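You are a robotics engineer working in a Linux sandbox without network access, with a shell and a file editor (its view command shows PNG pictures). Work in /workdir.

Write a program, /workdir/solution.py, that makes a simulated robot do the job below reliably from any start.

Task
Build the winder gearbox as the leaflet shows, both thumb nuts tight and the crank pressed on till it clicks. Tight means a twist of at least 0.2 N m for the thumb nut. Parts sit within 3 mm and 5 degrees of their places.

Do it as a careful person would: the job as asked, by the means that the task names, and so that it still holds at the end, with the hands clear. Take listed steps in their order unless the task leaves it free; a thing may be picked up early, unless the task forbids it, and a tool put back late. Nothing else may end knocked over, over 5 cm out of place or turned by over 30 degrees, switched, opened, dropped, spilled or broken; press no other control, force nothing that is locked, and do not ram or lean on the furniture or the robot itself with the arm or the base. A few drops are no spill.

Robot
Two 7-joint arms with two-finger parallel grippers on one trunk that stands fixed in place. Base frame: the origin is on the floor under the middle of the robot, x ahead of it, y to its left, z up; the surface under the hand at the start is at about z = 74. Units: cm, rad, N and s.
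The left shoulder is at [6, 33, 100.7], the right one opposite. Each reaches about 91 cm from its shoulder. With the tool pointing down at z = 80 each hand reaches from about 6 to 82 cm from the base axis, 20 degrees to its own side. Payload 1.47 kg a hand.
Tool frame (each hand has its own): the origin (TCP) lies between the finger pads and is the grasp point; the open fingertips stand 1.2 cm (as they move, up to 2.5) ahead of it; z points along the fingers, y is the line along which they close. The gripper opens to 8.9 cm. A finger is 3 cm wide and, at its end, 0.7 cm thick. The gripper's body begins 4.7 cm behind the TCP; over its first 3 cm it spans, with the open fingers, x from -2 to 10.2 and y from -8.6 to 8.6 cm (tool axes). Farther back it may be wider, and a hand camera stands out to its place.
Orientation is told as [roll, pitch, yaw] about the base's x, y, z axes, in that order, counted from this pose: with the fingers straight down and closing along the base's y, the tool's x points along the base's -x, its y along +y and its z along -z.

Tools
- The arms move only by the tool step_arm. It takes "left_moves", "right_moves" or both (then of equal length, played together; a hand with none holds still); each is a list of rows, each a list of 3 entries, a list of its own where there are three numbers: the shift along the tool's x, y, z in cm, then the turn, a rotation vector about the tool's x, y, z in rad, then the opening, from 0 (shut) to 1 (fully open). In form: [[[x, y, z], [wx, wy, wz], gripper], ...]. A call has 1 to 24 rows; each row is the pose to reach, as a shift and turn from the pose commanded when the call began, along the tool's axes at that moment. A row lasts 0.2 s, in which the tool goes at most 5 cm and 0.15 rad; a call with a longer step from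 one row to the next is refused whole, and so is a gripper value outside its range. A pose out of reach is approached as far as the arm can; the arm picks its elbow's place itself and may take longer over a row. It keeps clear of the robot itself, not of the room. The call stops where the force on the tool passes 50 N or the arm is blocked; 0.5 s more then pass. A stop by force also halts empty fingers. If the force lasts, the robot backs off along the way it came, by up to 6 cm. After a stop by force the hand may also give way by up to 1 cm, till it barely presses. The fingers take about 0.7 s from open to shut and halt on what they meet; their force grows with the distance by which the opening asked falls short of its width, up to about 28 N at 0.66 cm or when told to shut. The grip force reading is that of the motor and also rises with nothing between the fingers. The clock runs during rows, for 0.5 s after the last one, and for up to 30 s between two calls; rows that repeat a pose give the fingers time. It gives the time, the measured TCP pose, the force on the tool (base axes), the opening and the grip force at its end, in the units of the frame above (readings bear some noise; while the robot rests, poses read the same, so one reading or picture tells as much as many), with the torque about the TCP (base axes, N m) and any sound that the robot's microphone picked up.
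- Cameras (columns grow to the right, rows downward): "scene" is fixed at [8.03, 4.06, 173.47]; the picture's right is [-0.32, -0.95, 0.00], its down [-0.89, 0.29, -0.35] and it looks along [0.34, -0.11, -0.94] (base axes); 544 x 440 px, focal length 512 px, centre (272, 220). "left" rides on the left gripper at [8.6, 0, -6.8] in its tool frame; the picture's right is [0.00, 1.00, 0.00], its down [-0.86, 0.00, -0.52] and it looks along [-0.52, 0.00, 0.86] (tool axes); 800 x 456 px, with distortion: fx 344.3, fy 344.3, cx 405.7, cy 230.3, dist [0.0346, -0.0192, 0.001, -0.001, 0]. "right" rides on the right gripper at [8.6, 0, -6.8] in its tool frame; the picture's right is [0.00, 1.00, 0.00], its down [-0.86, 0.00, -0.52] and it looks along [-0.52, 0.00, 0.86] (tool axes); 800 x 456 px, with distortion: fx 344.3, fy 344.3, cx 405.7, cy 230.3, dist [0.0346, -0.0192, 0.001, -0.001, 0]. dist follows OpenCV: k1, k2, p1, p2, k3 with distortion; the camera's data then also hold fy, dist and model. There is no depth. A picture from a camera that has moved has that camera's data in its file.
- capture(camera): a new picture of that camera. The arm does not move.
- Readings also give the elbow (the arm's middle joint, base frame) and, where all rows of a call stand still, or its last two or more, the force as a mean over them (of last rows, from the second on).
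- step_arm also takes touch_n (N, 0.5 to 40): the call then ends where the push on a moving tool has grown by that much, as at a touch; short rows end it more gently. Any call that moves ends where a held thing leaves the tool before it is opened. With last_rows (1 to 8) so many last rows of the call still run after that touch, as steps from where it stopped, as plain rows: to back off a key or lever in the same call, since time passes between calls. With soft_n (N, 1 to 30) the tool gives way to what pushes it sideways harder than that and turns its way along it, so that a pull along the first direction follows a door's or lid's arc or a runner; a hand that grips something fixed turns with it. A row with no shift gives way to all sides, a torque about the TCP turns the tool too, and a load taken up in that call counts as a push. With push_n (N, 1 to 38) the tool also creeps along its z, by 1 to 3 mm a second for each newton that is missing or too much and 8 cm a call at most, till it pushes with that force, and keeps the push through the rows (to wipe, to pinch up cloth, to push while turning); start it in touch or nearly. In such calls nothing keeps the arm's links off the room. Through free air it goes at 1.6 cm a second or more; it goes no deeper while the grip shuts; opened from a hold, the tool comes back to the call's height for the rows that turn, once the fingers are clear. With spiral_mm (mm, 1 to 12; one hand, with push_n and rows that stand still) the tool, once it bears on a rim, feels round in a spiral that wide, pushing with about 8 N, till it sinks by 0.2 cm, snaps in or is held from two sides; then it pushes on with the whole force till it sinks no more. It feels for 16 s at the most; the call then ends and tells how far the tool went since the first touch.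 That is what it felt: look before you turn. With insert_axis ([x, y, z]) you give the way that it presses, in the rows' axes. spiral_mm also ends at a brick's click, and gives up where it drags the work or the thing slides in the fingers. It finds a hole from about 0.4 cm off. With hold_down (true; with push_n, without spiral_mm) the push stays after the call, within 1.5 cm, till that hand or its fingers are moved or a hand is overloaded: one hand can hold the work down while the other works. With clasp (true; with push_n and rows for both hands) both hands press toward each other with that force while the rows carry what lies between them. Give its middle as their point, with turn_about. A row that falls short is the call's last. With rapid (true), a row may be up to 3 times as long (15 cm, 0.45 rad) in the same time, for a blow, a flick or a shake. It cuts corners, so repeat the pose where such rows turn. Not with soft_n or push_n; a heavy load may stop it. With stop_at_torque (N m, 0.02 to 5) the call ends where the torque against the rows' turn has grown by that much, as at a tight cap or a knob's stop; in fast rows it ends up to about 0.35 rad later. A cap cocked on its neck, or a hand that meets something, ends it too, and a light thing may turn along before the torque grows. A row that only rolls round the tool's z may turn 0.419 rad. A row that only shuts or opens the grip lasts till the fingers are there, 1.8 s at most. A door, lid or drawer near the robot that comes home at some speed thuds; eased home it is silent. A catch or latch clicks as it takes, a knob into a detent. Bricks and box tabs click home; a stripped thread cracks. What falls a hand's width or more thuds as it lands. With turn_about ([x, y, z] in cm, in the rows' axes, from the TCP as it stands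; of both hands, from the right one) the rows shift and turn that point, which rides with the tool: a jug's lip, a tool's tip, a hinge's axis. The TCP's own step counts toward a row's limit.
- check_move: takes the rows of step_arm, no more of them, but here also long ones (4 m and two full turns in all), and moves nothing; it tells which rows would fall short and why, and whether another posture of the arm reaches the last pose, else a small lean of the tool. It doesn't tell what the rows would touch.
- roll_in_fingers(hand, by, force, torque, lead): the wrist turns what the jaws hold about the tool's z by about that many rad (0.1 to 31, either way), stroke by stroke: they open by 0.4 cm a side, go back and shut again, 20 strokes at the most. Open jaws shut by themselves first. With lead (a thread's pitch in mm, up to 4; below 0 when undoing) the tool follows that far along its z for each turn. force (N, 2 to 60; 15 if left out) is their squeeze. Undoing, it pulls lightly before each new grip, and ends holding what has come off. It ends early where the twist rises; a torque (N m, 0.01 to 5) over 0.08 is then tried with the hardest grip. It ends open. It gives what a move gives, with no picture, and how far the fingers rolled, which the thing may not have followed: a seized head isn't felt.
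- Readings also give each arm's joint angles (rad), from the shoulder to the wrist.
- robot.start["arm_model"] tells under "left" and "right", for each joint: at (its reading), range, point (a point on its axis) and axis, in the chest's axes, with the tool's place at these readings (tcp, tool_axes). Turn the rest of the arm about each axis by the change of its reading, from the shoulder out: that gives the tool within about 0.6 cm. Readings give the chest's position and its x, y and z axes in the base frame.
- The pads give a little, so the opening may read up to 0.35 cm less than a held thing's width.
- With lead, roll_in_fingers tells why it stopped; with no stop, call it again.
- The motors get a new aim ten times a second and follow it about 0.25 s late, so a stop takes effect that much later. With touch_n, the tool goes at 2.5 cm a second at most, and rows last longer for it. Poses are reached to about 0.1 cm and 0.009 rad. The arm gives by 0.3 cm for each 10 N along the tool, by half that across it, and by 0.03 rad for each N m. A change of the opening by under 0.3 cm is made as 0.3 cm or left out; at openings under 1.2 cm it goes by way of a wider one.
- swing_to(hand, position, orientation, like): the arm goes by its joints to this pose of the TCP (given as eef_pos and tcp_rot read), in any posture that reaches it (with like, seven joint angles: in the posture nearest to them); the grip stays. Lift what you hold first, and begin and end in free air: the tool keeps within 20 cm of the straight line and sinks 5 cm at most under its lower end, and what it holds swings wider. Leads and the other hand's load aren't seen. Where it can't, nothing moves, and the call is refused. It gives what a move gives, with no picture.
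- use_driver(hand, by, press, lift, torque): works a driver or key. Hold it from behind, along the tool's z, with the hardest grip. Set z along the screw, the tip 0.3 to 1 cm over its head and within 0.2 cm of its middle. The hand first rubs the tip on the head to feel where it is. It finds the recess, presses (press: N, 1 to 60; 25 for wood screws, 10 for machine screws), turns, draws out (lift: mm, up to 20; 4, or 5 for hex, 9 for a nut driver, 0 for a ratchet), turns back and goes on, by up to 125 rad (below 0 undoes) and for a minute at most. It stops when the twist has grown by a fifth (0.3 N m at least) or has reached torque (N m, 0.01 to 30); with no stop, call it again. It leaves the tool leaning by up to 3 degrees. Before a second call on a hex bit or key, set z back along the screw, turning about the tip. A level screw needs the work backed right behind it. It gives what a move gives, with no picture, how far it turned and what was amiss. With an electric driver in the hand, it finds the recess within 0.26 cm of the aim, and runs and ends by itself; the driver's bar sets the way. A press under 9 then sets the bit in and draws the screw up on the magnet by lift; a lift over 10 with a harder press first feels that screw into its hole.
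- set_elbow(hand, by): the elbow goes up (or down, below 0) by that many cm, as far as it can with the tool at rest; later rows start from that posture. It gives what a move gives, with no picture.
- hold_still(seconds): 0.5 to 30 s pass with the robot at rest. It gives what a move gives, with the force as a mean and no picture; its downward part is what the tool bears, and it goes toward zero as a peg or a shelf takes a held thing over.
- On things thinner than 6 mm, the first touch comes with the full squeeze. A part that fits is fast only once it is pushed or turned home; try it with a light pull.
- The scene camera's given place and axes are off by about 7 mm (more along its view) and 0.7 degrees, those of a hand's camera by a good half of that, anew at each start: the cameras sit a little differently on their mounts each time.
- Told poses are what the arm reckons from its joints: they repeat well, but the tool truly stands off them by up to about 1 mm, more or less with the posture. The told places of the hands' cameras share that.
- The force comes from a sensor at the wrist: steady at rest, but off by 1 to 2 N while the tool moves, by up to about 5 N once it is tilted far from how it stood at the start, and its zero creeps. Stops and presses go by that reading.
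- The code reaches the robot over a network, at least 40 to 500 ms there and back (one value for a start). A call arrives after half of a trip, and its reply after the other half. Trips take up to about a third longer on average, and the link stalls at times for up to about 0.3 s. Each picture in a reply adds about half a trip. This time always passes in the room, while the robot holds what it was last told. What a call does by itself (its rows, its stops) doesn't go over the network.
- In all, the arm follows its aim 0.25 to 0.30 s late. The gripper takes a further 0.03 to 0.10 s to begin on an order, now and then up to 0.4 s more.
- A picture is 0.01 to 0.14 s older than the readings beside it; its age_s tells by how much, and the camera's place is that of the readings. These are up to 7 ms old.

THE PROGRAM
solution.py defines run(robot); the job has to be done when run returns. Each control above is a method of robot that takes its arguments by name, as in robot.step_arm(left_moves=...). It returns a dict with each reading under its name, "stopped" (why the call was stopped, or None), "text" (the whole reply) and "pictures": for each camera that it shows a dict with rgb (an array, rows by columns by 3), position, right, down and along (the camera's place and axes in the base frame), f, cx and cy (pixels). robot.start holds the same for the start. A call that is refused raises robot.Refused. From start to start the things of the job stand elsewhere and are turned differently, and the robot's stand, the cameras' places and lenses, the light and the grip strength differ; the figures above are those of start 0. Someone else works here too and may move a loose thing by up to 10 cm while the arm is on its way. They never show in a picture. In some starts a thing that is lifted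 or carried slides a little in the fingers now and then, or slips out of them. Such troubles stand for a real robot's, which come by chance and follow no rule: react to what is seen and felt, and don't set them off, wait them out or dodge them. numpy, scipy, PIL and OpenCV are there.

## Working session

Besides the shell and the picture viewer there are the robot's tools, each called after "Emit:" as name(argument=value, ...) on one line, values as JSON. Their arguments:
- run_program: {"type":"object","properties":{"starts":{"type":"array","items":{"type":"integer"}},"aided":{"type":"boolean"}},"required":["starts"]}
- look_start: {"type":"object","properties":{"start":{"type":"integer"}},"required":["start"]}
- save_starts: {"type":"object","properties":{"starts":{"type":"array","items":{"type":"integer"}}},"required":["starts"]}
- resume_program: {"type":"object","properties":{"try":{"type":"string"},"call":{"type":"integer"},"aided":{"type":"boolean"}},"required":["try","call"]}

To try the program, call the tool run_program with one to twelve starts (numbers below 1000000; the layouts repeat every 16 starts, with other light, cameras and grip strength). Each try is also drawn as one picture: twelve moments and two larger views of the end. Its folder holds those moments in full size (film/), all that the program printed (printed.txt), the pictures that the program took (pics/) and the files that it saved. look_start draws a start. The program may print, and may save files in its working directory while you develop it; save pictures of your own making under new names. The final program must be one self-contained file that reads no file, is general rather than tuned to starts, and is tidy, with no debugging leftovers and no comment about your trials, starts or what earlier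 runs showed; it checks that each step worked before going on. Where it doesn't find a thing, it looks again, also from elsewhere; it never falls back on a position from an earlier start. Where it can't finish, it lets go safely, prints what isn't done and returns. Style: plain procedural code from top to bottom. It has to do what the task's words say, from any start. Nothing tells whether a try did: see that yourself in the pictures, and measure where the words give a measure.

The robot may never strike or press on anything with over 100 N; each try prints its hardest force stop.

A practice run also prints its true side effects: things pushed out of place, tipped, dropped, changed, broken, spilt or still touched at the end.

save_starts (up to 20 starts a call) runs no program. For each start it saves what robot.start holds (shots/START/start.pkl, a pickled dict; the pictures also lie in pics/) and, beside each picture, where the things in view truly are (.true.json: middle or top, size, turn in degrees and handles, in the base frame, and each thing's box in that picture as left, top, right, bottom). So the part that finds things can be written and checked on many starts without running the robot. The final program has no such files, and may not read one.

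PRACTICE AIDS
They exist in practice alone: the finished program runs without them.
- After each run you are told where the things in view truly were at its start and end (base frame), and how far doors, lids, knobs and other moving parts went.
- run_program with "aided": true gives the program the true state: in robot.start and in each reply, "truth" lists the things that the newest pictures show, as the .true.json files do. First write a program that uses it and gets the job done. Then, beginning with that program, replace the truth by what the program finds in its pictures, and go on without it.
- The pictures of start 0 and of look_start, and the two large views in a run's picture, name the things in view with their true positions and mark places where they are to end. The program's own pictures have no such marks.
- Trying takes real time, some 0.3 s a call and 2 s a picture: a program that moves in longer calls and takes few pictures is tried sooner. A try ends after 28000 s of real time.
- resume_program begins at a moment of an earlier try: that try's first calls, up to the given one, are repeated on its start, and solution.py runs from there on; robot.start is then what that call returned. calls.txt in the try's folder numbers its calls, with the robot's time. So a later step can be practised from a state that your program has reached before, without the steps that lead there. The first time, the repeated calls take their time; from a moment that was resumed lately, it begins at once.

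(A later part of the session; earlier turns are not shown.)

```bash
cd /workdir && sed -n '/CHECKPOINT 14/,$p' runs/042_start417/log.txt | grep -vE "^     fit|view" | cut -c1-215 | head -120
```

```text
CHECKPOINT 14 call 405
PICK crank [49.403 -4.68  75.042] [-0.991  0.134 -0.006] -1.705 right hand over (4.2, 0, 3.9) 0.9 3.01 [0. 0. 0.]
  #406 881s step r [58.6, -3.88, 86.87] [0.002, -0.004, 2.508] F [1.7, -0.2, -0.1] Mz -0.01 w 2.79    q [ 0.579  0.538 -0.093  1.595  0.058  1.014  1.103]
  #407 883s swin r [44.94, -8.28, 87.7] [-0.003, 0.002, 3.011] F [1.6, -0.4, 0.2] Mz -0.01 w 2.79    q [ 0.873  0.091 -0.312  2.215  0.04   0.838  0.667]
   at [49.419 -4.829 75.023] [-0.989  0.149 -0.024] -1.718
  #409 884s step r [44.95, -8.4, 79.88] [0.001, -0.004, 2.995] F [1.5, -0.5, -0.2] Mz -0.01 w 2.79    q [ 0.843  0.257 -0.279  2.269  0.12   0.632  0.621]
   at [49.452 -4.814 75.04 ] [-0.989  0.149 -0.017] -1.719
  #411 886s step r [45.02, -8.38, 78.98] [0.001, -0.004, 2.995] F [1.4, -0.2, -0.2] Mz 0.0 w 2.79    q [ 0.838  0.279 -0.274  2.271  0.133  0.609  0.613]
  #412 888s step r [44.91, -8.38, 76.61] [0.001, -0.004, 2.995] F [1.4, -0.2, -0.2] Mz -0.01 w 2.79 {'touch_n': 3.5}   q [ 0.826  0.337 -0.253  2.276  0.162  0.546  0.593]
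  #413 890s step r [45.04, -8.31, 76.63] [0.0, -0.002, 2.995] F [1.3, -0.3, 0.0] Mz 0.0 w 1.47    q [ 0.824  0.339 -0.253  2.272  0.162  0.548  0.592]
  #414 891s step r [45.0, -8.37, 85.25] [0.0, -0.002, 2.995] F [1.5, -0.4, -0.3] Mz -0.01 w 1.47    q [ 0.845  0.141 -0.286  2.232  0.058  0.777  0.667]
HAND OVER
   held was [ 3.87  -4.193  1.594] [-1.    -0.     0.018] 1.57 tool-aim [0.084 0.017 0.047]
   held now [ 3.877 -4.184  1.595] [-1.    -0.008  0.014] 1.578
  #416 893s step l [32.96, 40.01, 103.98] [0.003, -0.002, -1.572] F [0.2, -0.2, 0.5] Mz 0.0 w 3.33    q [-0.271 -0.702  0.01   2.433  0.009  1.407  1.306]
  #417 895s swin r [41.95, -9.96, 85.03] [-0.007, -0.79, 1.581] F [1.2, 0.7, -0.6] Mz 0.13 w 1.47    q [ 1.541  0.073 -1.264  2.517  1.292  0.864  0.822]
   held was [ 3.877 -4.184  1.595] [-1.    -0.008  0.014] 1.578 tool-aim [0.013 0.012 0.046]
   held now [ 3.847 -4.2    1.633] [-1.    -0.007  0.013] 1.577
  #419 899s swin l [46.75, -2.23, 90.3] [0.791, 0.035, 3.105] F [0.1, -0.1, 0.6] Mz 0.0 w 3.33    q [ 0.567  0.154 -0.038  2.213  1.211  0.723 -0.461]
  #420 900s step l [46.75, -5.36, 87.25] [0.792, 0.035, 3.105] F [0.0, 0.1, 1.3] Mz 0.01 w 3.33    q [ 0.595  0.264  0.003  2.157  1.3    0.656 -0.515]
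  #422 901s step l [46.77, -6.01, 86.66] [0.786, 0.047, 3.096] F [0.1, -0.3, 0.7] Mz 0.0 w 3.33    q [ 0.604  0.284  0.012  2.143  1.311  0.637 -0.531]
  #423 906s step l [46.77, -9.39, 83.39] [0.786, 0.049, 3.098] F [0.2, -0.1, 0.6] Mz -0.02 w 3.33 {'touch_n': 3.5}   q [ 0.63   0.41   0.056  2.061  1.393  0.572 -0.585]
  #424 908s step l [46.75, -9.39, 83.38] [0.786, 0.049, 3.096] F [0.2, -0.1, 0.7] Mz 0.07 w 2.01    q [ 0.63   0.412  0.056  2.061  1.395  0.572 -0.586]
  #425 909s step r [41.99, -9.97, 85.02] [-0.009, -0.791, 1.585] F [1.3, 0.9, -0.8] Mz 0.13 w 2.31    q [ 1.538  0.079 -1.26   2.515  1.293  0.869  0.82 ]
>> Trouble: the right arm would touch the wall.
  #426 911s step l [47.16, -9.11, 86.81] [0.777, 0.065, 3.105] F [3.4, 1.6, -2.9] Mz -0.08 w 2.01    q [ 0.641  0.332  0.04   2.077  1.307  0.574 -0.483]
  #427 912s step r [42.03, -9.96, 87.47] [-0.007, -0.792, 1.579] F [1.4, 0.6, -0.9] Mz 0.14 w 2.31    q [ 1.557 -0.164 -1.25   2.538  1.061  0.698  0.998]
FIT crank [-3.63  0.    8.  ] left
  #428 913s swin l [46.38, -7.64, 91.24] [0.775, 0.054, 3.1] F [2.3, 0.5, -6.0] Mz 0.0 w 2.01    q [ 0.572  0.206  0.082  2.128  1.178  0.623 -0.353]
  swing_to REFUSED it found no way there; nothing moved {'hand': 'left', 'position': array([51.658, -7.883, 87.414]), 'orientation': array([-0.   ,  0.001, -1.57 ]), 'like': array([ 0.723,  0.568,  0.011,  1.528, -0
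  swing_to REFUSED it found no way there; nothing moved {'hand': 'left', 'position': array([ 46.837, -10.391,  89.491]), 'orientation': array([ 0.276, -0.39 , -2.529]), 'like': array([0.647, 0.387, 0.046, 1.828, 0.5
  swing_to REFUSED it found no way there; nothing moved {'hand': 'left', 'position': array([46.298, -9.82 , 90.7  ]), 'orientation': array([ 0.602, -0.263, -2.942]), 'like': array([0.61 , 0.296, 0.064, 1.978, 0.882,
  swing_to REFUSED it found no way there; nothing moved {'hand': 'left', 'position': array([46.315, -8.929, 91.062]), 'orientation': array([ 0.712, -0.119, -3.081]), 'like': array([ 0.591,  0.251,  0.073,  2.053,  1
>> Trouble: swing_to was refused: it found no way there; nothing moved.
FIT crank [-3.63  0.    8.  ] left
  #429 916s swin l [45.45, -8.86, 96.85] [0.52, -0.197, -2.91] F [-0.1, -0.2, 1.5] Mz 0.02 w 0.0  stopped (left hand): the held thing left the tool heard: thud q [0.672 0.161 0.012 1.97  0.654 0.796 0.552]
>> Trouble: the crank has slipped out of the fingers.
SEARCH ['crank']
  #430 918s swin l [32.98, 40.01, 103.99] [0.007, 0.002, -1.571] F [0.5, -0.4, 0.0] Mz 0.01 w 0.0    q [-0.26  -0.702  0.005  2.433  0.003  1.403  1.312]
  #431 920s swin r [45.45, -8.83, 93.04] [-0.002, 0.0, 1.569] F [1.3, -0.3, -0.2] Mz 0.0 w 2.31    q [ 1.902  0.079 -1.374  2.133  0.091  0.995  2.053]
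  #433 924s swin r [48.09, -23.21, 93.29] [-0.644, -0.11, -3.107] F [1.4, 0.6, -0.7] Mz 0.13 w 2.31    q [ 1.136  0.084 -1.234  2.18   0.745  1.255 -0.461]
  #435 926s swin r [45.45, -8.92, 92.95] [-0.002, 0.002, -1.571] F [1.8, -0.2, -0.6] Mz 0.0 w 2.31    q [ 1.857  0.066 -1.328  2.133  0.08   0.995 -1.084]
   candidates crank [73, 74, 75] [(0.86, 51.9, -12.0, 75.3, -0.25), (0.79, 51.9, -12.0, 75.3, -0.25), (0.36, 62.5, -5.3, 76.7, 0.53)]
PICK crank [ 51.81  -10.081  75.564] [-0.697 -0.673 -0.248] -0.82 right put down (0, 0, 0.99) 17.1 -0.8 [0. 0. 0.]
  #437 931s step r [45.46, -8.94, 92.99] [-0.002, 0.002, -1.571] F [1.3, -0.3, 0.2] Mz 0.0 w 3.33    q [ 1.859  0.063 -1.328  2.133  0.077  0.995 -1.082]
  #438 933s swin r [51.11, -10.83, 88.94] [-0.002, 0.002, -0.803] F [1.2, -0.1, 0.1] Mz 0.0 w 3.33    q [ 0.709  0.202 -0.265  2.03   0.068  0.92  -1.93 ]
   at [ 51.798 -10.091  75.63 ] [-0.659 -0.662 -0.358] -0.837
  #440 934s step r [51.2, -10.85, 80.54] [-0.002, 0.0, -0.784] F [1.7, -0.2, 0.4] Mz -0.01 w 3.33    q [ 0.674  0.353 -0.225  2.098  0.12   0.703 -1.988]
   at [ 51.801 -10.073  75.633] [-0.669 -0.666 -0.33 ] -0.83
  #442 936s step r [51.14, -10.84, 79.47] [-0.002, 0.0, -0.784] F [1.6, 0.0, -0.1] Mz 0.0 w 3.33    q [ 0.67   0.374 -0.218  2.105  0.127  0.677 -1.991]
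  #443 938s step r [51.15, -10.82, 77.97] [-0.002, 0.0, -0.784] F [1.3, 0.0, 0.4] Mz 0.0 w 3.33 {'touch_n': 3.5}   q [ 0.661  0.408 -0.208  2.107  0.138  0.641 -1.998]
  #444 940s step r [51.14, -10.77, 78.0] [-0.002, -0.003, -0.791] F [0.8, -1.3, 2.3] Mz -0.04 w 2.07    q [ 0.665  0.407 -0.211  2.108  0.133  0.639 -1.986]
  #445 941s step r [51.09, -10.71, 86.12] [-0.002, 0.0, -0.789] F [1.3, -0.2, -0.1] Mz 0.0 w 2.07    q [ 0.668  0.246 -0.22   2.061  0.072  0.843 -1.944]
PUT DOWN
  #446 943s swin r [40.73, -2.0, 88.55] [0.002, 0.126, -0.286] F [1.3, -0.1, -0.6] Mz 0.01 w 2.07    q [ 0.986  0.141 -0.309  2.114  0.176  0.972 -2.283]
  #447 944s step r [39.42, -1.59, 80.71] [0.002, 0.124, -0.288] F [1.8, 0.0, -0.4] Mz 0.0 w 2.07    q [ 0.969  0.265 -0.257  2.21   0.251  0.757 -2.325]
   held was [0.018 0.99  2.671] [ 0. -1. -0.] -3.142 tool-aim [ 0.039 -0.047 -0.005]
   held now [-0.037  1.067  2.836] [-0.03  -0.983  0.183] -3.137
  #449 946s step r [39.65, -1.18, 79.92] [-0.19, 0.182, -0.318] F [1.6, -0.2, 0.1] Mz -0.04 w 2.07    q [ 0.972  0.414 -0.258  1.995  0.188  1.012 -2.239]
  #450 947s step r [39.68, -1.21, 78.42] [-0.188, 0.181, -0.319] F [1.3, -0.4, 0.0] Mz -0.05 w 2.07 {'touch_n': 3}   q [ 0.963  0.442 -0.248  2.002  0.199  0.976 -2.248]
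  #451 950s step r [39.66, -1.16, 77.76] [-0.188, 0.18, -0.319] F [2.0, 0.0, 0.5] Mz -0.04 w 2.07 {'touch_n': 2} stopped in row 13 (right hand): the force on the tool changed by as much as was asked  q [ 0.993  0.46
  #452 952s step r [39.66, -1.16, 77.75] [-0.188, 0.18, -0.319] F [1.9, -0.1, 0.2] Mz -0.04 w 3.36    q [ 0.993  0.461 -0.278  2.002  0.222  0.963 -2.264]
  #453 953s step r [40.28, -0.87, 80.22] [-0.186, 0.18, -0.32] F [2.2, -0.2, -0.4] Mz -0.05 w 3.39    q [ 0.986  0.428 -0.281  1.965  0.201  1.028 -2.251]
  #454 954s step r [42.18, 0.18, 88.34] [-0.186, 0.18, -0.32] F [1.6, -0.2, -0.3] Mz -0.04 w 3.36    q [ 0.962  0.363 -0.278  1.799  0.154  1.251 -2.218]
PICK crank [39.328 -0.523 75.   ] [-0.284 -0.959  0.   ] -0.288 right hand over (4.2, 0, 3.9) 0.5 -1.86 [0. 0. 0.]
  #455 956s step r [42.17, 0.2, 88.39] [-0.187, 0.18, -0.318] F [1.7, -0.4, -0.1] Mz -0.05 w 2.79    q [ 0.962  0.363 -0.278  1.798  0.154  1.253 -2.22 ]
  #456 958s swin r [42.25, -5.46, 87.7] [0.002, -0.002, -1.857] F [1.2, -0.3, -0.1] Mz -0.01 w 2.79    q [ 1.073  0.077 -0.426  2.234  0.038  0.838 -0.663]
   at [39.292 -0.42  75.061] [-0.293 -0.955 -0.032] -0.296
  #458 960s step r [42.25, -5.38, 79.67] [0.002, -0.003, -1.864] F [1.3, -0.5, 0.4] Mz -0.01 w 2.76    q [ 0.97   0.25  -0.314  2.292  0.126  0.616 -0.716]
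   at [39.317 -0.412 75.044] [-0.298 -0.954 -0.027] -0.301
  #460 961s step r [42.17, -5.38, 78.75] [0.003, -0.002, -1.873] F [1.7, -0.3, 0.1] Mz 0.0 w 2.76    q [ 0.965  0.271 -0.307  2.299  0.14   0.588 -0.717]
  #461 964s step r [42.16, -5.33, 76.54] [0.003, -0.002, -1.873] F [1.6, -0.1, 0.5] Mz -0.01 w 2.76 {'touch_n': 3.5} stopped in row 10 (right hand): the force on the tool changed by as much as was asked  q [ 0.948  
>> Trouble: the fingers met something at the crank.
  #462 966s step r [42.16, -5.41, 86.85] [0.003, -0.002, -1.871] F [1.4, -0.2, 0.0] Mz -0.01 w 2.76    q [ 0.965  0.087 -0.314  2.246  0.031  0.812 -0.641]
PICK crank [39.317 -0.412 75.044] [-0.298 -0.954 -0.027] -0.301 right put down (0, 0, -0.4) 12.1 -1.87 [0. 0. 0.]
  #463 968s step r [42.17, -5.4, 86.83] [0.003, -0.002, -1.871] F [1.6, -0.2, -0.1] Mz 0.0 w 3.27    q [ 0.965  0.089 -0.314  2.244  0.033  0.812 -0.642]
  #464 970s swin r [39.45, 0.02, 87.68] [0.003, -0.003, -1.873] F [1.4, -0.6, 0.0] Mz 0.0 w 3.27    q [ 1.025  0.12  -0.248  2.178  0.033  0.848 -0.513]
   at [39.327 -0.41  75.075] [-0.294 -0.955 -0.035] -0.297
  #466 971s step r [39.48, 0.02, 80.09] [0.003, -0.002, -1.871] F [1.9, 0.1, 0.5] Mz 0.0 w 3.27    q [ 1.056  0.276 -0.278  2.234  0.119  0.646 -0.576]
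   at [39.318 -0.4   75.071] [-0.295 -0.955 -0.03 ] -0.298
  #468 972s step r [39.48, -0.0, 79.08] [0.003, -0.002, -1.873] F [1.4, -0.3, 0.2] Mz 0.0 w 3.27    q [ 1.051  0.3   -0.269  2.238  0.129  0.62  -0.583]
  #469 975s step r [39.46, 0.01, 76.74] [0.003, -0.002, -1.871] F [1.4, -0.4, -0.1] Mz 0.01 w 3.27 {'touch_n': 3.5}   q [ 1.033  0.356 -0.248  2.243  0.155  0.559 -0.6  ]
  #470 976s step r [39.45, 0.01, 76.76] [0.003, -0.002, -1.871] F [1.3, -0.3, 0.4] Mz 0.0 w 1.95    q [ 1.035  0.354 -0.25   2.243  0.154  0.559 -0.6  ]
  #471 978s step r [39.46, -0.06, 85.21] [0.003, -0.002, -1.873] F [1.2, -0.7, -0.3] Mz 0.0 w 1.95    q [ 1.047  0.162 -0.274  2.204  0.058  0.78  -0.532]
PUT DOWN
  #472 979s swin r [39.24, 0.73, 87.73] [0.045, -0.032, -1.872] F [1.5, -0.3, 0.2] Mz -0.02 w 1.95    q [ 1.077  0.134 -0.269  2.157 -0.026  0.862 -0.443]
  #473 980s step r [39.63, 0.26, 79.73] [0.045, -0.031, -1.874] F [1.3, -0.7, -0.2] Mz 0.0 w 1.95    q [ 1.037  0.293 -0.241  2.22   0.024  0.644 -0.482]
   held was [-0.414  0.     1.678] [-1.    -0.     0.031] 1.569 tool-aim [-0.     0.015 -0.04 ]
   held now [-0.37   0.007  1.654] [-1.    -0.015  0.019] 1.584
  #475 981s step r [39.61, 0.25, 78.77] [0.063, -0.018, -1.859] F [1.3, -0.5, 0.2] Mz 0.0 w 1.95    q [ 1.038  0.305 -0.239  2.244  0.014  0.586 -0.482]
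  #476 983s step r [39.56, 0.22, 77.21] [0.063, -0.018, -1.86] F [1.2, -0.5, 0.1] Mz 0.0 w 1.95 {'touch_n': 3}   q [ 1.03   0.342 -0.229  2.248  0.024  0.548 -0.487]
  #477 985s step r [39.59, 0.24, 76.73] [0.063, -0.018, -1.86] F [1.3, -0.5, 0.3] Mz -0.01 w 1.95 {'touch_n': 2} stopped in row 9 (right hand): the force on the tool changed by as much as was asked  q [ 1.028  0.354
  #478 986s step r [39.6, 0.24, 76.73] [0.063, -0.018, -1.859] F [1.3, -0.5, 0.2] Mz -0.01 w 3.27    q [ 1.028  0.354 -0.225  2.248  0.028  0.536 -0.489]
  #479 988s step r [39.44, 0.34, 79.31] [0.063, -0.016, -1.86] F [1.1, -0.4, 0.0] Mz -0.02 w 3.27    q [ 1.035  0.29  -0.232  2.246  0.003  0.599 -0.473]
  #480 989s step r [38.93, 0.53, 87.65] [0.063, -0.018, -1.859] F [1.4, -0.7, 0.0] Mz -0.01 w 3.27    q [ 1.044  0.11  -0.23   2.192 -0.052  0.829 -0.433]
PICK crank [39.569 -0.232 75.   ] [-0.297 -0.955  0.   ] -0.302 right hand over (4.2, 0, 3.9) 0.1 -1.87 [0. 0. 0.]
  #481 991s step r [38.98, 0.56, 87.67] [0.063, -0.018, -1.859] F [1.4, -0.7, 0.3] Mz 0.0 w 2.76    q [ 1.044  0.112 -0.23   2.19  -0.051  0.831 -0.433]
  #482 992s swin r [42.46, -5.21, 87.71] [0.002, 0.002, -1.871] F [1.1, -0.7, 0.0] Mz -0.01 w 2.76    q [ 0.932  0.082 -0.284  2.225  0.031  0.838 -0.642]
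   at [39.573 -0.237 75.075] [-0.292 -0.956 -0.038] -0.295
  #484 993s step r [42.47, -5.14, 79.72] [0.002, 0.0, -1.873] F [1.7, -0.6, 0.1] Mz 0.0 w 2.76    q [ 0.962  0.257 -0.307  2.279  0.129  0.62  -0.71 ]
   at [39.601 -0.246 75.051] [-0.297 -0.954 -0.034] -0.3
  #486 995s step r [42.46, -5.24, 78.62] [0.002, 0.0, -1.871] F [1.2, -0.5, 0.2] Mz 0.0 w 2.76    q [ 0.953  0.281 -0.297  2.286  0.143  0.59  -0.723]
  #487 998s step r [42.52, -5.2, 76.54] [0.002, 0.0, -1.873] F [1.2, -0.4, 0.4] Mz 0.0 w 2.76 {'touch_n': 3.5} stopped in row 10 (right hand): the force on the tool changed by as much as was asked  q [ 0.935  0.335 
>> Trouble: the fingers met something at the crank.
  #488 1000s step r [42.46, -5.24, 86.86] [0.002, 0.0, -1.871] F [1.3, -0.4, -0.2] Mz 0.0 w 2.76    q [ 0.953  0.096 -0.305  2.234  0.037  0.813 -0.646]
PICK crank [39.601 -0.246 75.051] [-0.297 -0.954 -0.034] -0.3 right put down (0, 0, -0.4) 12.0 -1.87 [0. 0. 0.]
  #489 1002s step r [42.46, -5.22, 86.85] [0.002, 0.0, -1.871] F [1.5, -0.5, -0.1] Mz -0.01 w 3.27    q [ 0.953  0.098 -0.305  2.234  0.038  0.815 -0.646]
  #490 1003s swin r [39.69, 0.14, 87.7] [0.004, -0.001, -1.871] F [1.5, -0.3, -0.4] Mz -0.01 w 3.27    q [ 1.014  0.127 -0.241  2.168  0.035  0.852 -0.518]
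   at [39.576 -0.268 75.078] [-0.288 -0.957 -0.039] -0.291
  #492 1004s step r [39.72, 0.21, 80.11] [0.0, -0.005, -1.862] F [1.6, -0.2, 0.2] Mz -0.01 w 3.27    q [ 1.045  0.284 -0.269  2.22   0.119  0.654 -0.586]
   at [39.56  -0.281 75.02 ] [-0.284 -0.958 -0.036] -0.287
  #494 1006s step r [39.73, 0.07, 78.97] [0.0, -0.003, -1.862] F [1.3, -0.6, 0.0] Mz -0.01 w 3.27    q [ 1.037  0.309 -0.26   2.227  0.131  0.625 -0.597]
  #495 1008s step r [39.66, 0.11, 76.68] [0.0, -0.003, -1.862] F [1.4, -0.3, -0.1] Mz 0.01 w 3.27 {'touch_n': 3.5}   q [ 1.023  0.363 -0.241  2.231  0.155  0.565 -0.611]
  #496 1009s step r [39.71, 0.12, 76.69] [0.0, -0.004, -1.856] F [1.5, -0.5, -0.1] Mz 0.0 w 2.01    q [ 1.021  0.365 -0.239  2.229  0.154  0.565 -0.62 ]
  #497 1011s step r [39.69, 0.13, 85.18] [0.0, -0.005, -1.854] F [1.5, -0.3, -0.9] Mz -0.01 w 2.01    q [ 1.035  0.175 -0.262  2.19   0.061  0.789 -0.553]
PUT DOWN
  #498 1012s swin r [39.39, 0.77, 87.65] [0.03, -0.037, -1.873] F [1.7, -0.9, -0.5] Mz -0.01 w 2.01    q [ 1.059  0.148 -0.258  2.14  -0.007  0.88  -0.463]
  #499 1014s step r [39.68, 0.23, 79.76] [0.033, -0.035, -1.873] F [1.6, -0.4, 0.1] Mz -0.01 w 2.01    q [ 1.025  0.297 -0.232  2.21   0.035  0.66  -0.496]
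   held was [-0.41   0.     1.665] [-0.999  0.     0.038] 1.57 tool-aim [ 0.033 -0.051  0.007]
   held now [-0.329  0.013  1.604] [-0.999 -0.022  0.03 ] 1.591
```

```bash
cd /workdir && sed -n '/CHECKPOINT 12/,$p' runs/042_start423/log.txt | grep -vE "^     fit|  view" | sed -e 's/ q \[.*//' | cut -c1-235 | head -120
```

```text
CHECKPOINT 12 call 429
PICK thumb nut [ 72.123 -33.9    74.   ] [0. 0. 1.] 0.0 right fit (0, 0, 0.3) 2.9 1.57 [0. 0. 0.]
  #430 711s step r [68.58, -8.22, 86.91] [0.002, -0.002, 1.569] F [0.1, 0.0, 0.2] Mz 0.0 w 4.07   
  #431 712s swin r [72.13, -33.95, 87.84] [0.0, 0.0, 1.571] F [0.2, 0.4, -0.2] Mz 0.0 w 4.07   
   at [ 72.16  -33.942  74.   ] [0. 0. 1.] -0.0
  #433 714s step r [72.12, -33.96, 79.18] [0.0, 0.002, 1.571] F [-0.1, -0.1, -0.1] Mz 0.0 w 4.07   
   at [ 72.161 -33.928  74.   ] [0. 0. 1.] 0.0
  #435 715s step r [72.18, -33.96, 78.27] [0.0, 0.0, 1.571] F [0.3, 0.0, 0.0] Mz 0.0 w 4.07   
  #436 717s step r [72.14, -33.88, 76.76] [0.002, 0.0, 1.571] F [0.3, -0.5, 0.1] Mz 0.0 w 4.07 {'touch_n': 3.5}  
  #437 718s step r [72.16, -33.88, 76.8] [0.0, 0.0, 1.571] F [-0.1, -0.3, 0.4] Mz 0.0 w 2.74   
  #438 720s step r [72.12, -33.87, 85.32] [0.0, 0.002, 1.573] F [0.4, -0.1, -0.5] Mz 0.0 w 2.74   
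FIT thumb nut [8.26 0.   6.9 ] right
  #439 722s swin r [67.63, -26.47, 86.58] [0.002, 0.003, 3.135] F [0.3, 0.0, -0.4] Mz -0.01 w 2.74   
  #440 725s swin r [61.49, -20.19, 87.21] [0.0, -0.004, -1.571] F [0.2, -0.2, -0.4] Mz 0.0 w 2.74   
   held was [0.024 0.    2.797] [-0. -0. -1.] -1.571 tool-aim [0.023 0.002 0.001]
   held now [0.068 0.004 2.797] [ 0.  0. -1.] -1.571
   base moves [0.017 0.003] -0.001
  #442 726s step r [68.58, -20.19, 87.19] [0.0, -0.004, -1.571] F [0.3, 0.2, -0.7] Mz -0.01 w 2.74   
  #443 728s step r [68.52, -20.24, 84.59] [-0.002, -0.004, -1.573] F [0.4, 0.0, -0.6] Mz 0.0 w 2.74 {'touch_n': 4}  
   goal [ 68.553 -20.224  83.697]
  #444 730s step r [68.51, -20.23, 84.15] [-0.002, -0.004, -1.573] F [0.0, -0.1, -1.5] Mz 0.0 w 2.74 {'touch_n': 2.5} stopped in row 8 (right hand): the force on the tool changed by as much as was asked 
  #445 736s step r [68.51, -20.23, 84.15] [-0.002, -0.004, -1.573] F [1.0, -0.2, 0.8] Mz -0.01 w 2.74 {'push_n': 3}  
  #446 742s step r [68.44, -20.02, 84.09] [0.0, -0.005, 2.122] F [-3.1, 0.4, 3.0] Mz 0.02 w 2.74 {'push_n': 4}  
  #447 744s step r [68.43, -20.03, 84.08] [0.0, -0.003, 2.122] F [-0.2, -0.4, -0.1] Mz 0.0 w 4.03   
  #448 744s step r [68.57, -20.11, 83.99] [0.0, -0.003, 2.122] F [0.0, -0.2, 0.1] Mz 0.0 w 4.03   
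  #449 745s step r [68.56, -20.13, 84.12] [0.0, -0.003, 2.122] F [0.2, 0.0, 0.1] Mz 0.0 w 4.03 {'touch_n': 4}  
  #450 807s roll r [68.5, -20.17, 83.73] [0.014, 0.0, 0.197] F [0.2, 0.1, 0.0] Mz 0.0 w 4.1 {'by': 31, 'force': 15, 'torque': 0.3, 'lead': np.float64(1.25)}  fingers rolled: 17.628 | strokes: 7
  #451 867s roll r [68.21, -20.11, 83.65] [0.011, 0.009, -0.304] F [0.1, -0.1, -0.1] Mz 0.0 w 4.1 {'by': 31, 'force': 15, 'torque': 0.3, 'lead': np.float64(1.25)}  fingers rolled: 8.186 | strokes: 7
  #452 868s step r [68.19, -20.0, 84.21] [0.009, 0.008, -0.295] F [0.0, 0.0, 0.0] Mz -0.01 w 4.1   
  #453 869s step r [68.14, -20.07, 84.22] [0.009, 0.009, -0.297] F [-1.4, -2.3, 0.1] Mz -0.04 w 2.74   
  #454 870s step r [68.19, -20.06, 84.22] [0.005, 0.009, -0.297] F [-5.6, -4.2, 2.7] Mz -0.07 w 2.74   
  #455 871s step r [68.19, -20.06, 84.22] [0.002, 0.009, -0.299] F [-4.6, -1.6, 0.3] Mz -0.03 w 2.74 {'touch_n': 4} stopped in row 3 (right hand): the force on the tool changed by as much as was asked 
  #456 872s step r [68.19, -20.06, 84.22] [0.0, 0.009, -0.299] F [-4.3, -1.8, 0.0] Mz -0.02 w 2.74 {'touch_n': 3} stopped in row 3 (right hand): the force on the tool changed by as much as was asked 
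   TOP off -0.38
>> Trouble: the thumb nut is -0.4 cm off its height.
  #457 874s step r [68.27, -19.8, 86.13] [0.002, 0.005, -0.286] F [0.3, -0.3, -0.2] Mz 0.0 w 1.22  stopped in row 2 (right hand): the held thing left the tool 
PICK thumb nut [ 68.557 -20.156  80.9  ] [ 0. -0.  1.] -1.574 right fit (0, 0, 0.3) 9.1 1.83 [0. 0. 0.]
  #458 876s step r [68.27, -19.8, 86.15] [0.003, 0.005, -0.286] F [-0.1, -0.3, 0.1] Mz 0.0 w 4.03   
  #459 877s swin r [60.58, -26.13, 89.68] [0.222, 0.225, 0.529] F [0.1, -0.2, -0.1] Mz -0.01 w 4.03   
  #460 879s swin r [68.56, -20.15, 94.74] [0.003, 0.002, 1.831] F [-0.2, -0.3, 0.0] Mz -0.01 w 4.03   
   at [ 68.782 -19.974  80.891] [ 0.002 -0.079  0.997] -1.574
  #462 881s step r [68.7, -20.38, 86.01] [-0.019, -0.077, 1.829] F [-0.1, -0.3, 0.1] Mz -0.01 w 4.03   
   at [ 68.779 -20.041  80.911] [ 0.007 -0.011  1.   ] -1.573
  #464 882s step r [68.8, -20.02, 85.09] [0.005, -0.015, 1.827] F [0.0, -0.2, 0.0] Mz -0.01 w 4.03   
  #465 884s step r [68.82, -20.05, 83.73] [0.005, -0.015, 1.827] F [0.3, -0.2, 0.1] Mz 0.0 w 4.03 {'touch_n': 3.5}  
  #466 885s step r [68.72, -20.06, 83.7] [0.009, -0.016, 1.827] F [-4.3, -1.0, 2.3] Mz 0.02 w 2.74   
  #467 886s step r [68.62, -19.79, 84.53] [0.014, -0.021, 1.829] F [0.8, 3.4, -10.9] Mz -0.06 w 2.74   
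FIT thumb nut [8.26 0.   6.9 ] right
  #468 888s swin r [67.2, -20.06, 86.15] [-0.002, -0.003, 2.599] F [-0.2, -0.2, -0.1] Mz 0.0 w 0.0  stopped (right hand): the held thing left the tool 
>> Trouble: the thumb nut has slipped out of the fingers.
  #469 889s step r [67.17, -20.06, 86.72] [-0.002, -0.005, 2.599] F [0.0, -0.4, -0.1] Mz 0.0 w 0.0   
SEARCH ['thumb nut']
  #470 891s swin r [67.15, -20.01, 93.01] [-0.002, 0.002, 1.574] F [0.2, -0.2, -0.3] Mz -0.01 w 0.0   
  #472 894s swin r [52.88, -23.11, 93.3] [-0.159, 0.632, 3.087] F [0.1, -0.6, 0.5] Mz 0.05 w 0.0   
  #474 896s swin r [67.16, -20.05, 92.97] [0.002, 0.0, -1.572] F [-0.1, -0.3, 0.2] Mz 0.01 w 0.0   
   candidates thumb nut [76, 77, 78] [(0.83, 67.1, -20.4, 82.1, 1.0), (0.36, 67.9, -16.0, 80.8, 0.23), (0.34, 67.5, -17.1, 75.4, -0.0)]
PICK thumb nut [ 67.081 -20.379  80.877] [0.003 0.006 1.   ] -0.0 right fit (0, 0, 0.3) 9.6 -0.26 [-0.006  0.003  0.   ]
  #476 902s step r [67.17, -20.03, 92.96] [0.002, 0.002, -1.572] F [0.1, -0.4, 0.0] Mz 0.0 w 4.0   
  #477 905s swin r [67.07, -20.25, 94.66] [-0.005, 0.0, -0.262] F [0.0, -0.3, 0.1] Mz -0.02 w 4.0   
   at [ 67.113 -20.399  80.804] [-0.002  0.018  1.   ] 0.0
  #479 906s step r [67.11, -20.28, 86.08] [-0.011, -0.007, -0.264] F [-0.3, -0.5, 0.5] Mz -0.01 w 4.0   
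   at [ 67.13  -20.406  80.819] [-0.019  0.021  1.   ] 0.0
  #481 908s step r [67.07, -20.31, 85.04] [-0.014, -0.025, -0.264] F [0.3, -0.2, 0.2] Mz -0.01 w 4.0   
  #482 910s step r [67.04, -20.34, 83.56] [-0.016, -0.023, -0.264] F [0.1, -0.3, 0.0] Mz 0.0 w 4.0 {'touch_n': 3.5}  
  #483 911s step r [67.03, -20.38, 83.57] [-0.016, -0.023, -0.264] F [-0.4, -1.3, 0.2] Mz -0.04 w 2.74   
  #484 912s step r [66.84, -20.09, 84.61] [-0.017, -0.016, -0.257] F [0.2, 3.3, -11.2] Mz 0.09 w 2.77   
FIT thumb nut [8.26 0.   6.9 ] right
  #485 914s swin r [63.87, -20.47, 87.6] [0.019, -0.012, -1.14] F [-0.5, -0.6, -0.7] Mz 0.0 w 0.0  stopped (right hand): the held thing left the tool 
>> Trouble: the thumb nut has slipped out of the fingers.
SEARCH ['thumb nut']
  #486 916s swin r [55.78, -8.19, 93.26] [-0.569, -0.335, 0.099] F [-0.2, -0.2, -0.5] Mz 0.03 w 0.0   
  #488 917s swin r [63.8, -20.42, 93.02] [0.0, -0.002, -1.574] F [0.0, -0.3, -0.4] Mz 0.0 w 0.0   
  #490 920s swin r [63.85, -20.49, 93.03] [0.0, -0.002, 3.14] F [0.1, -0.1, 0.2] Mz -0.01 w 0.0   
  #491 923s swin r [63.83, -20.5, 93.05] [0.0, -0.004, 1.571] F [0.4, -0.2, 0.0] Mz 0.0 w 0.0   
   candidates thumb nut [81, 82, 83] [(0.88, 63.8, -20.7, 82.1, 1.0), (0.34, 63.2, -17.0, 75.2, 1.0), (0.34, 62.5, -14.4, 79.5, -0.08)]
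PICK thumb nut [ 63.78  -20.693  80.909] [ 0.004 -0.017  1.   ] 0.0 right fit (0, 0, 0.3) 4.6 1.83 [0.017 0.004 0.   ]
  #493 930s step r [63.84, -20.49, 93.06] [0.0, -0.004, 1.573] F [0.5, -0.3, 0.0] Mz -0.01 w 4.0   
  #494 931s swin r [63.82, -20.9, 94.7] [-0.002, -0.015, 1.829] F [0.0, -0.6, -0.2] Mz 0.0 w 4.0   
   at [ 63.61  -20.133  80.649] [ 0.091 -0.353  0.931] 0.017
  #496 933s step r [64.05, -21.98, 85.46] [-0.003, -0.37, 1.834] F [0.3, -0.7, 0.0] Mz 0.0 w 4.0   
   at [ 63.773 -20.695  80.954] [-0.001 -0.01   1.   ] -0.001
  #498 935s step r [63.8, -20.86, 85.24] [-0.007, -0.013, 1.831] F [0.1, -1.0, 0.4] Mz -0.02 w 4.0   
  #499 937s step r [63.72, -20.64, 83.74] [-0.004, -0.01, 1.834] F [0.1, -0.3, -0.2] Mz -0.01 w 4.0 {'touch_n': 3.5}  
  #500 938s step r [63.69, -20.69, 83.76] [-0.002, -0.01, 1.834] F [-3.2, -0.4, 1.5] Mz 0.05 w 2.74   
  #501 939s step r [63.54, -20.5, 84.96] [0.007, -0.012, 1.834] F [0.5, 1.8, -10.6] Mz 0.02 w 2.74   
FIT thumb nut [8.26 0.   6.9 ] right
  #502 941s swin r [63.43, -20.69, 86.49] [-0.014, 0.0, 2.534] F [0.8, -0.2, 0.0] Mz -0.01 w 0.0  stopped (right hand): the held thing left the tool 
>> Trouble: the thumb nut has slipped out of the fingers.
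  #503 942s step r [63.4, -20.74, 86.7] [-0.012, 0.0, 2.536] F [0.0, -0.6, -0.1] Mz -0.01 w 0.0   
SEARCH ['thumb nut']
  #504 944s swin r [63.41, -20.69, 93.03] [0.0, 0.0, 1.571] F [0.1, -0.3, -0.3] Mz -0.01 w 0.0   
  #506 947s swin r [49.1, -23.77, 93.26] [-0.155, 0.637, 3.093] F [0.2, -0.7, 0.0] Mz 0.06 w 0.0   
  #508 949s swin r [63.49, -20.64, 93.02] [-0.002, 0.0, -1.569] F [0.2, -0.2, -0.3] Mz -0.01 w 0.0   
   candidates thumb nut [86, 87, 88] [(0.85, 63.3, -21.0, 82.1, 1.0), (0.33, 65.0, -16.5, 80.5, 0.19), (0.3, 63.4, -24.3, 75.2, 1.0)]
PICK thumb nut [ 63.325 -20.997  80.891] [0.006 0.007 1.   ] -0.0 right fit (0, 0, 0.3) 3.3 -2.62 [-0.007  0.006  0.   ]
  #510 955s step r [63.46, -20.68, 93.01] [0.0, 0.0, -1.573] F [0.1, -0.3, -0.1] Mz -0.01 w 4.0   
  #511 957s swin r [63.37, -20.91, 94.72] [0.002, -0.005, -2.616] F [0.4, -0.3, 0.0] Mz 0.0 w 4.0   
   at [ 63.325 -21.012  80.91 ] [-0.007  0.009  1.   ] 0.0
  #513 958s step r [63.31, -20.95, 86.1] [0.009, 0.003, -2.613] F [0.4, -0.5, 0.2] Mz 0.0 w 4.0   
   at [ 63.324 -21.025  80.924] [-0.003  0.006  1.   ] 0.0
  #515 960s step r [63.33, -20.96, 85.17] [0.008, 0.003, -2.614] F [0.4, -0.4, 0.1] Mz -0.01 w 4.0   
  #516 962s step r [63.28, -20.99, 83.72] [0.008, 0.003, -2.614] F [0.1, -0.5, 0.2] Mz 0.0 w 4.0 {'touch_n': 3.5}  
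  #517 963s step r [63.29, -21.0, 83.75] [0.008, 0.003, -2.613] F [0.9, -0.6, -0.2] Mz -0.05 w 2.74   
  #518 964s step r [63.15, -20.8, 84.76] [0.009, -0.003, -2.611] F [1.7, 2.7, -11.6] Mz -0.02 w 2.74   
FIT thumb nut [8.26 0.   6.9 ] right
  #519 966s swin r [61.55, -20.08, 86.9] [0.003, 0.003, -1.573] F [0.7, 0.8, -10.6] Mz -0.03 w 2.74   
   held was [0.004 0.    2.81 ] [ 0.002  0.    -1.   ] 0.526 tool-aim [ 0.084  0.078 -0.304]
   held now [ 0.098 -0.     3.447] [ 0.147 -0.007 -0.989] 0.531
  #521 968s swin r [70.55, -13.46, 93.56] [0.014, -0.002, -1.571] F [0.0, -0.4, 0.5] Mz -0.02 w 0.0  stopped (right hand): the held thing left the tool heard: thud
>> Trouble: the thumb nut has slipped out of the fingers.
SEARCH ['thumb nut']
  #522 969s swin r [70.57, -13.45, 93.04] [0.0, -0.003, -1.571] F [0.2, -0.4, 0.0] Mz -0.01 w 0.0   
  #524 971s swin r [69.41, -28.03, 93.27] [-0.648, 0.047, 3.121] F [0.0, -0.4, -0.1] Mz -0.01 w 0.0   
  #526 975s swin r [70.54, -13.45, 93.0] [0.004, -0.003, 1.573] F [0.1, -0.4, -0.1] Mz -0.01 w 0.0   
   candidates thumb nut [92, 93, 94] [(0.69, 70.9, -17.5, 82.2, 1.0), (0.36, 70.6, -15.9, 75.2, 1.0), (0.29, 71.0, -12.9, 81.9, 0.2)]
PICK thumb nut [ 70.894 -17.505  80.952] [-0.001 -0.027  1.   ] -0.0 right fit (0, 0, 0.3) 9.4 2.36 [ 0.027 -0.001  0.   ]
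  #528 982s step r [70.54, -13.46, 93.01] [0.004, -0.003, 1.573] F [0.2, -0.4, -0.4] Mz -0.01 w 4.0   
  #529 984s swin r [70.89, -17.85, 94.68] [-0.016, -0.019, 2.36] F [0.4, -0.5, -0.2] Mz -0.01 w 4.0   
   at [ 70.858 -17.424  80.811] [-0.001 -0.07   0.998] -0.0
  #531 986s step r [70.8, -17.73, 85.95] [-0.044, -0.051, 2.359] F [0.2, -0.3, -0.3] Mz -0.01 w 4.0   
```

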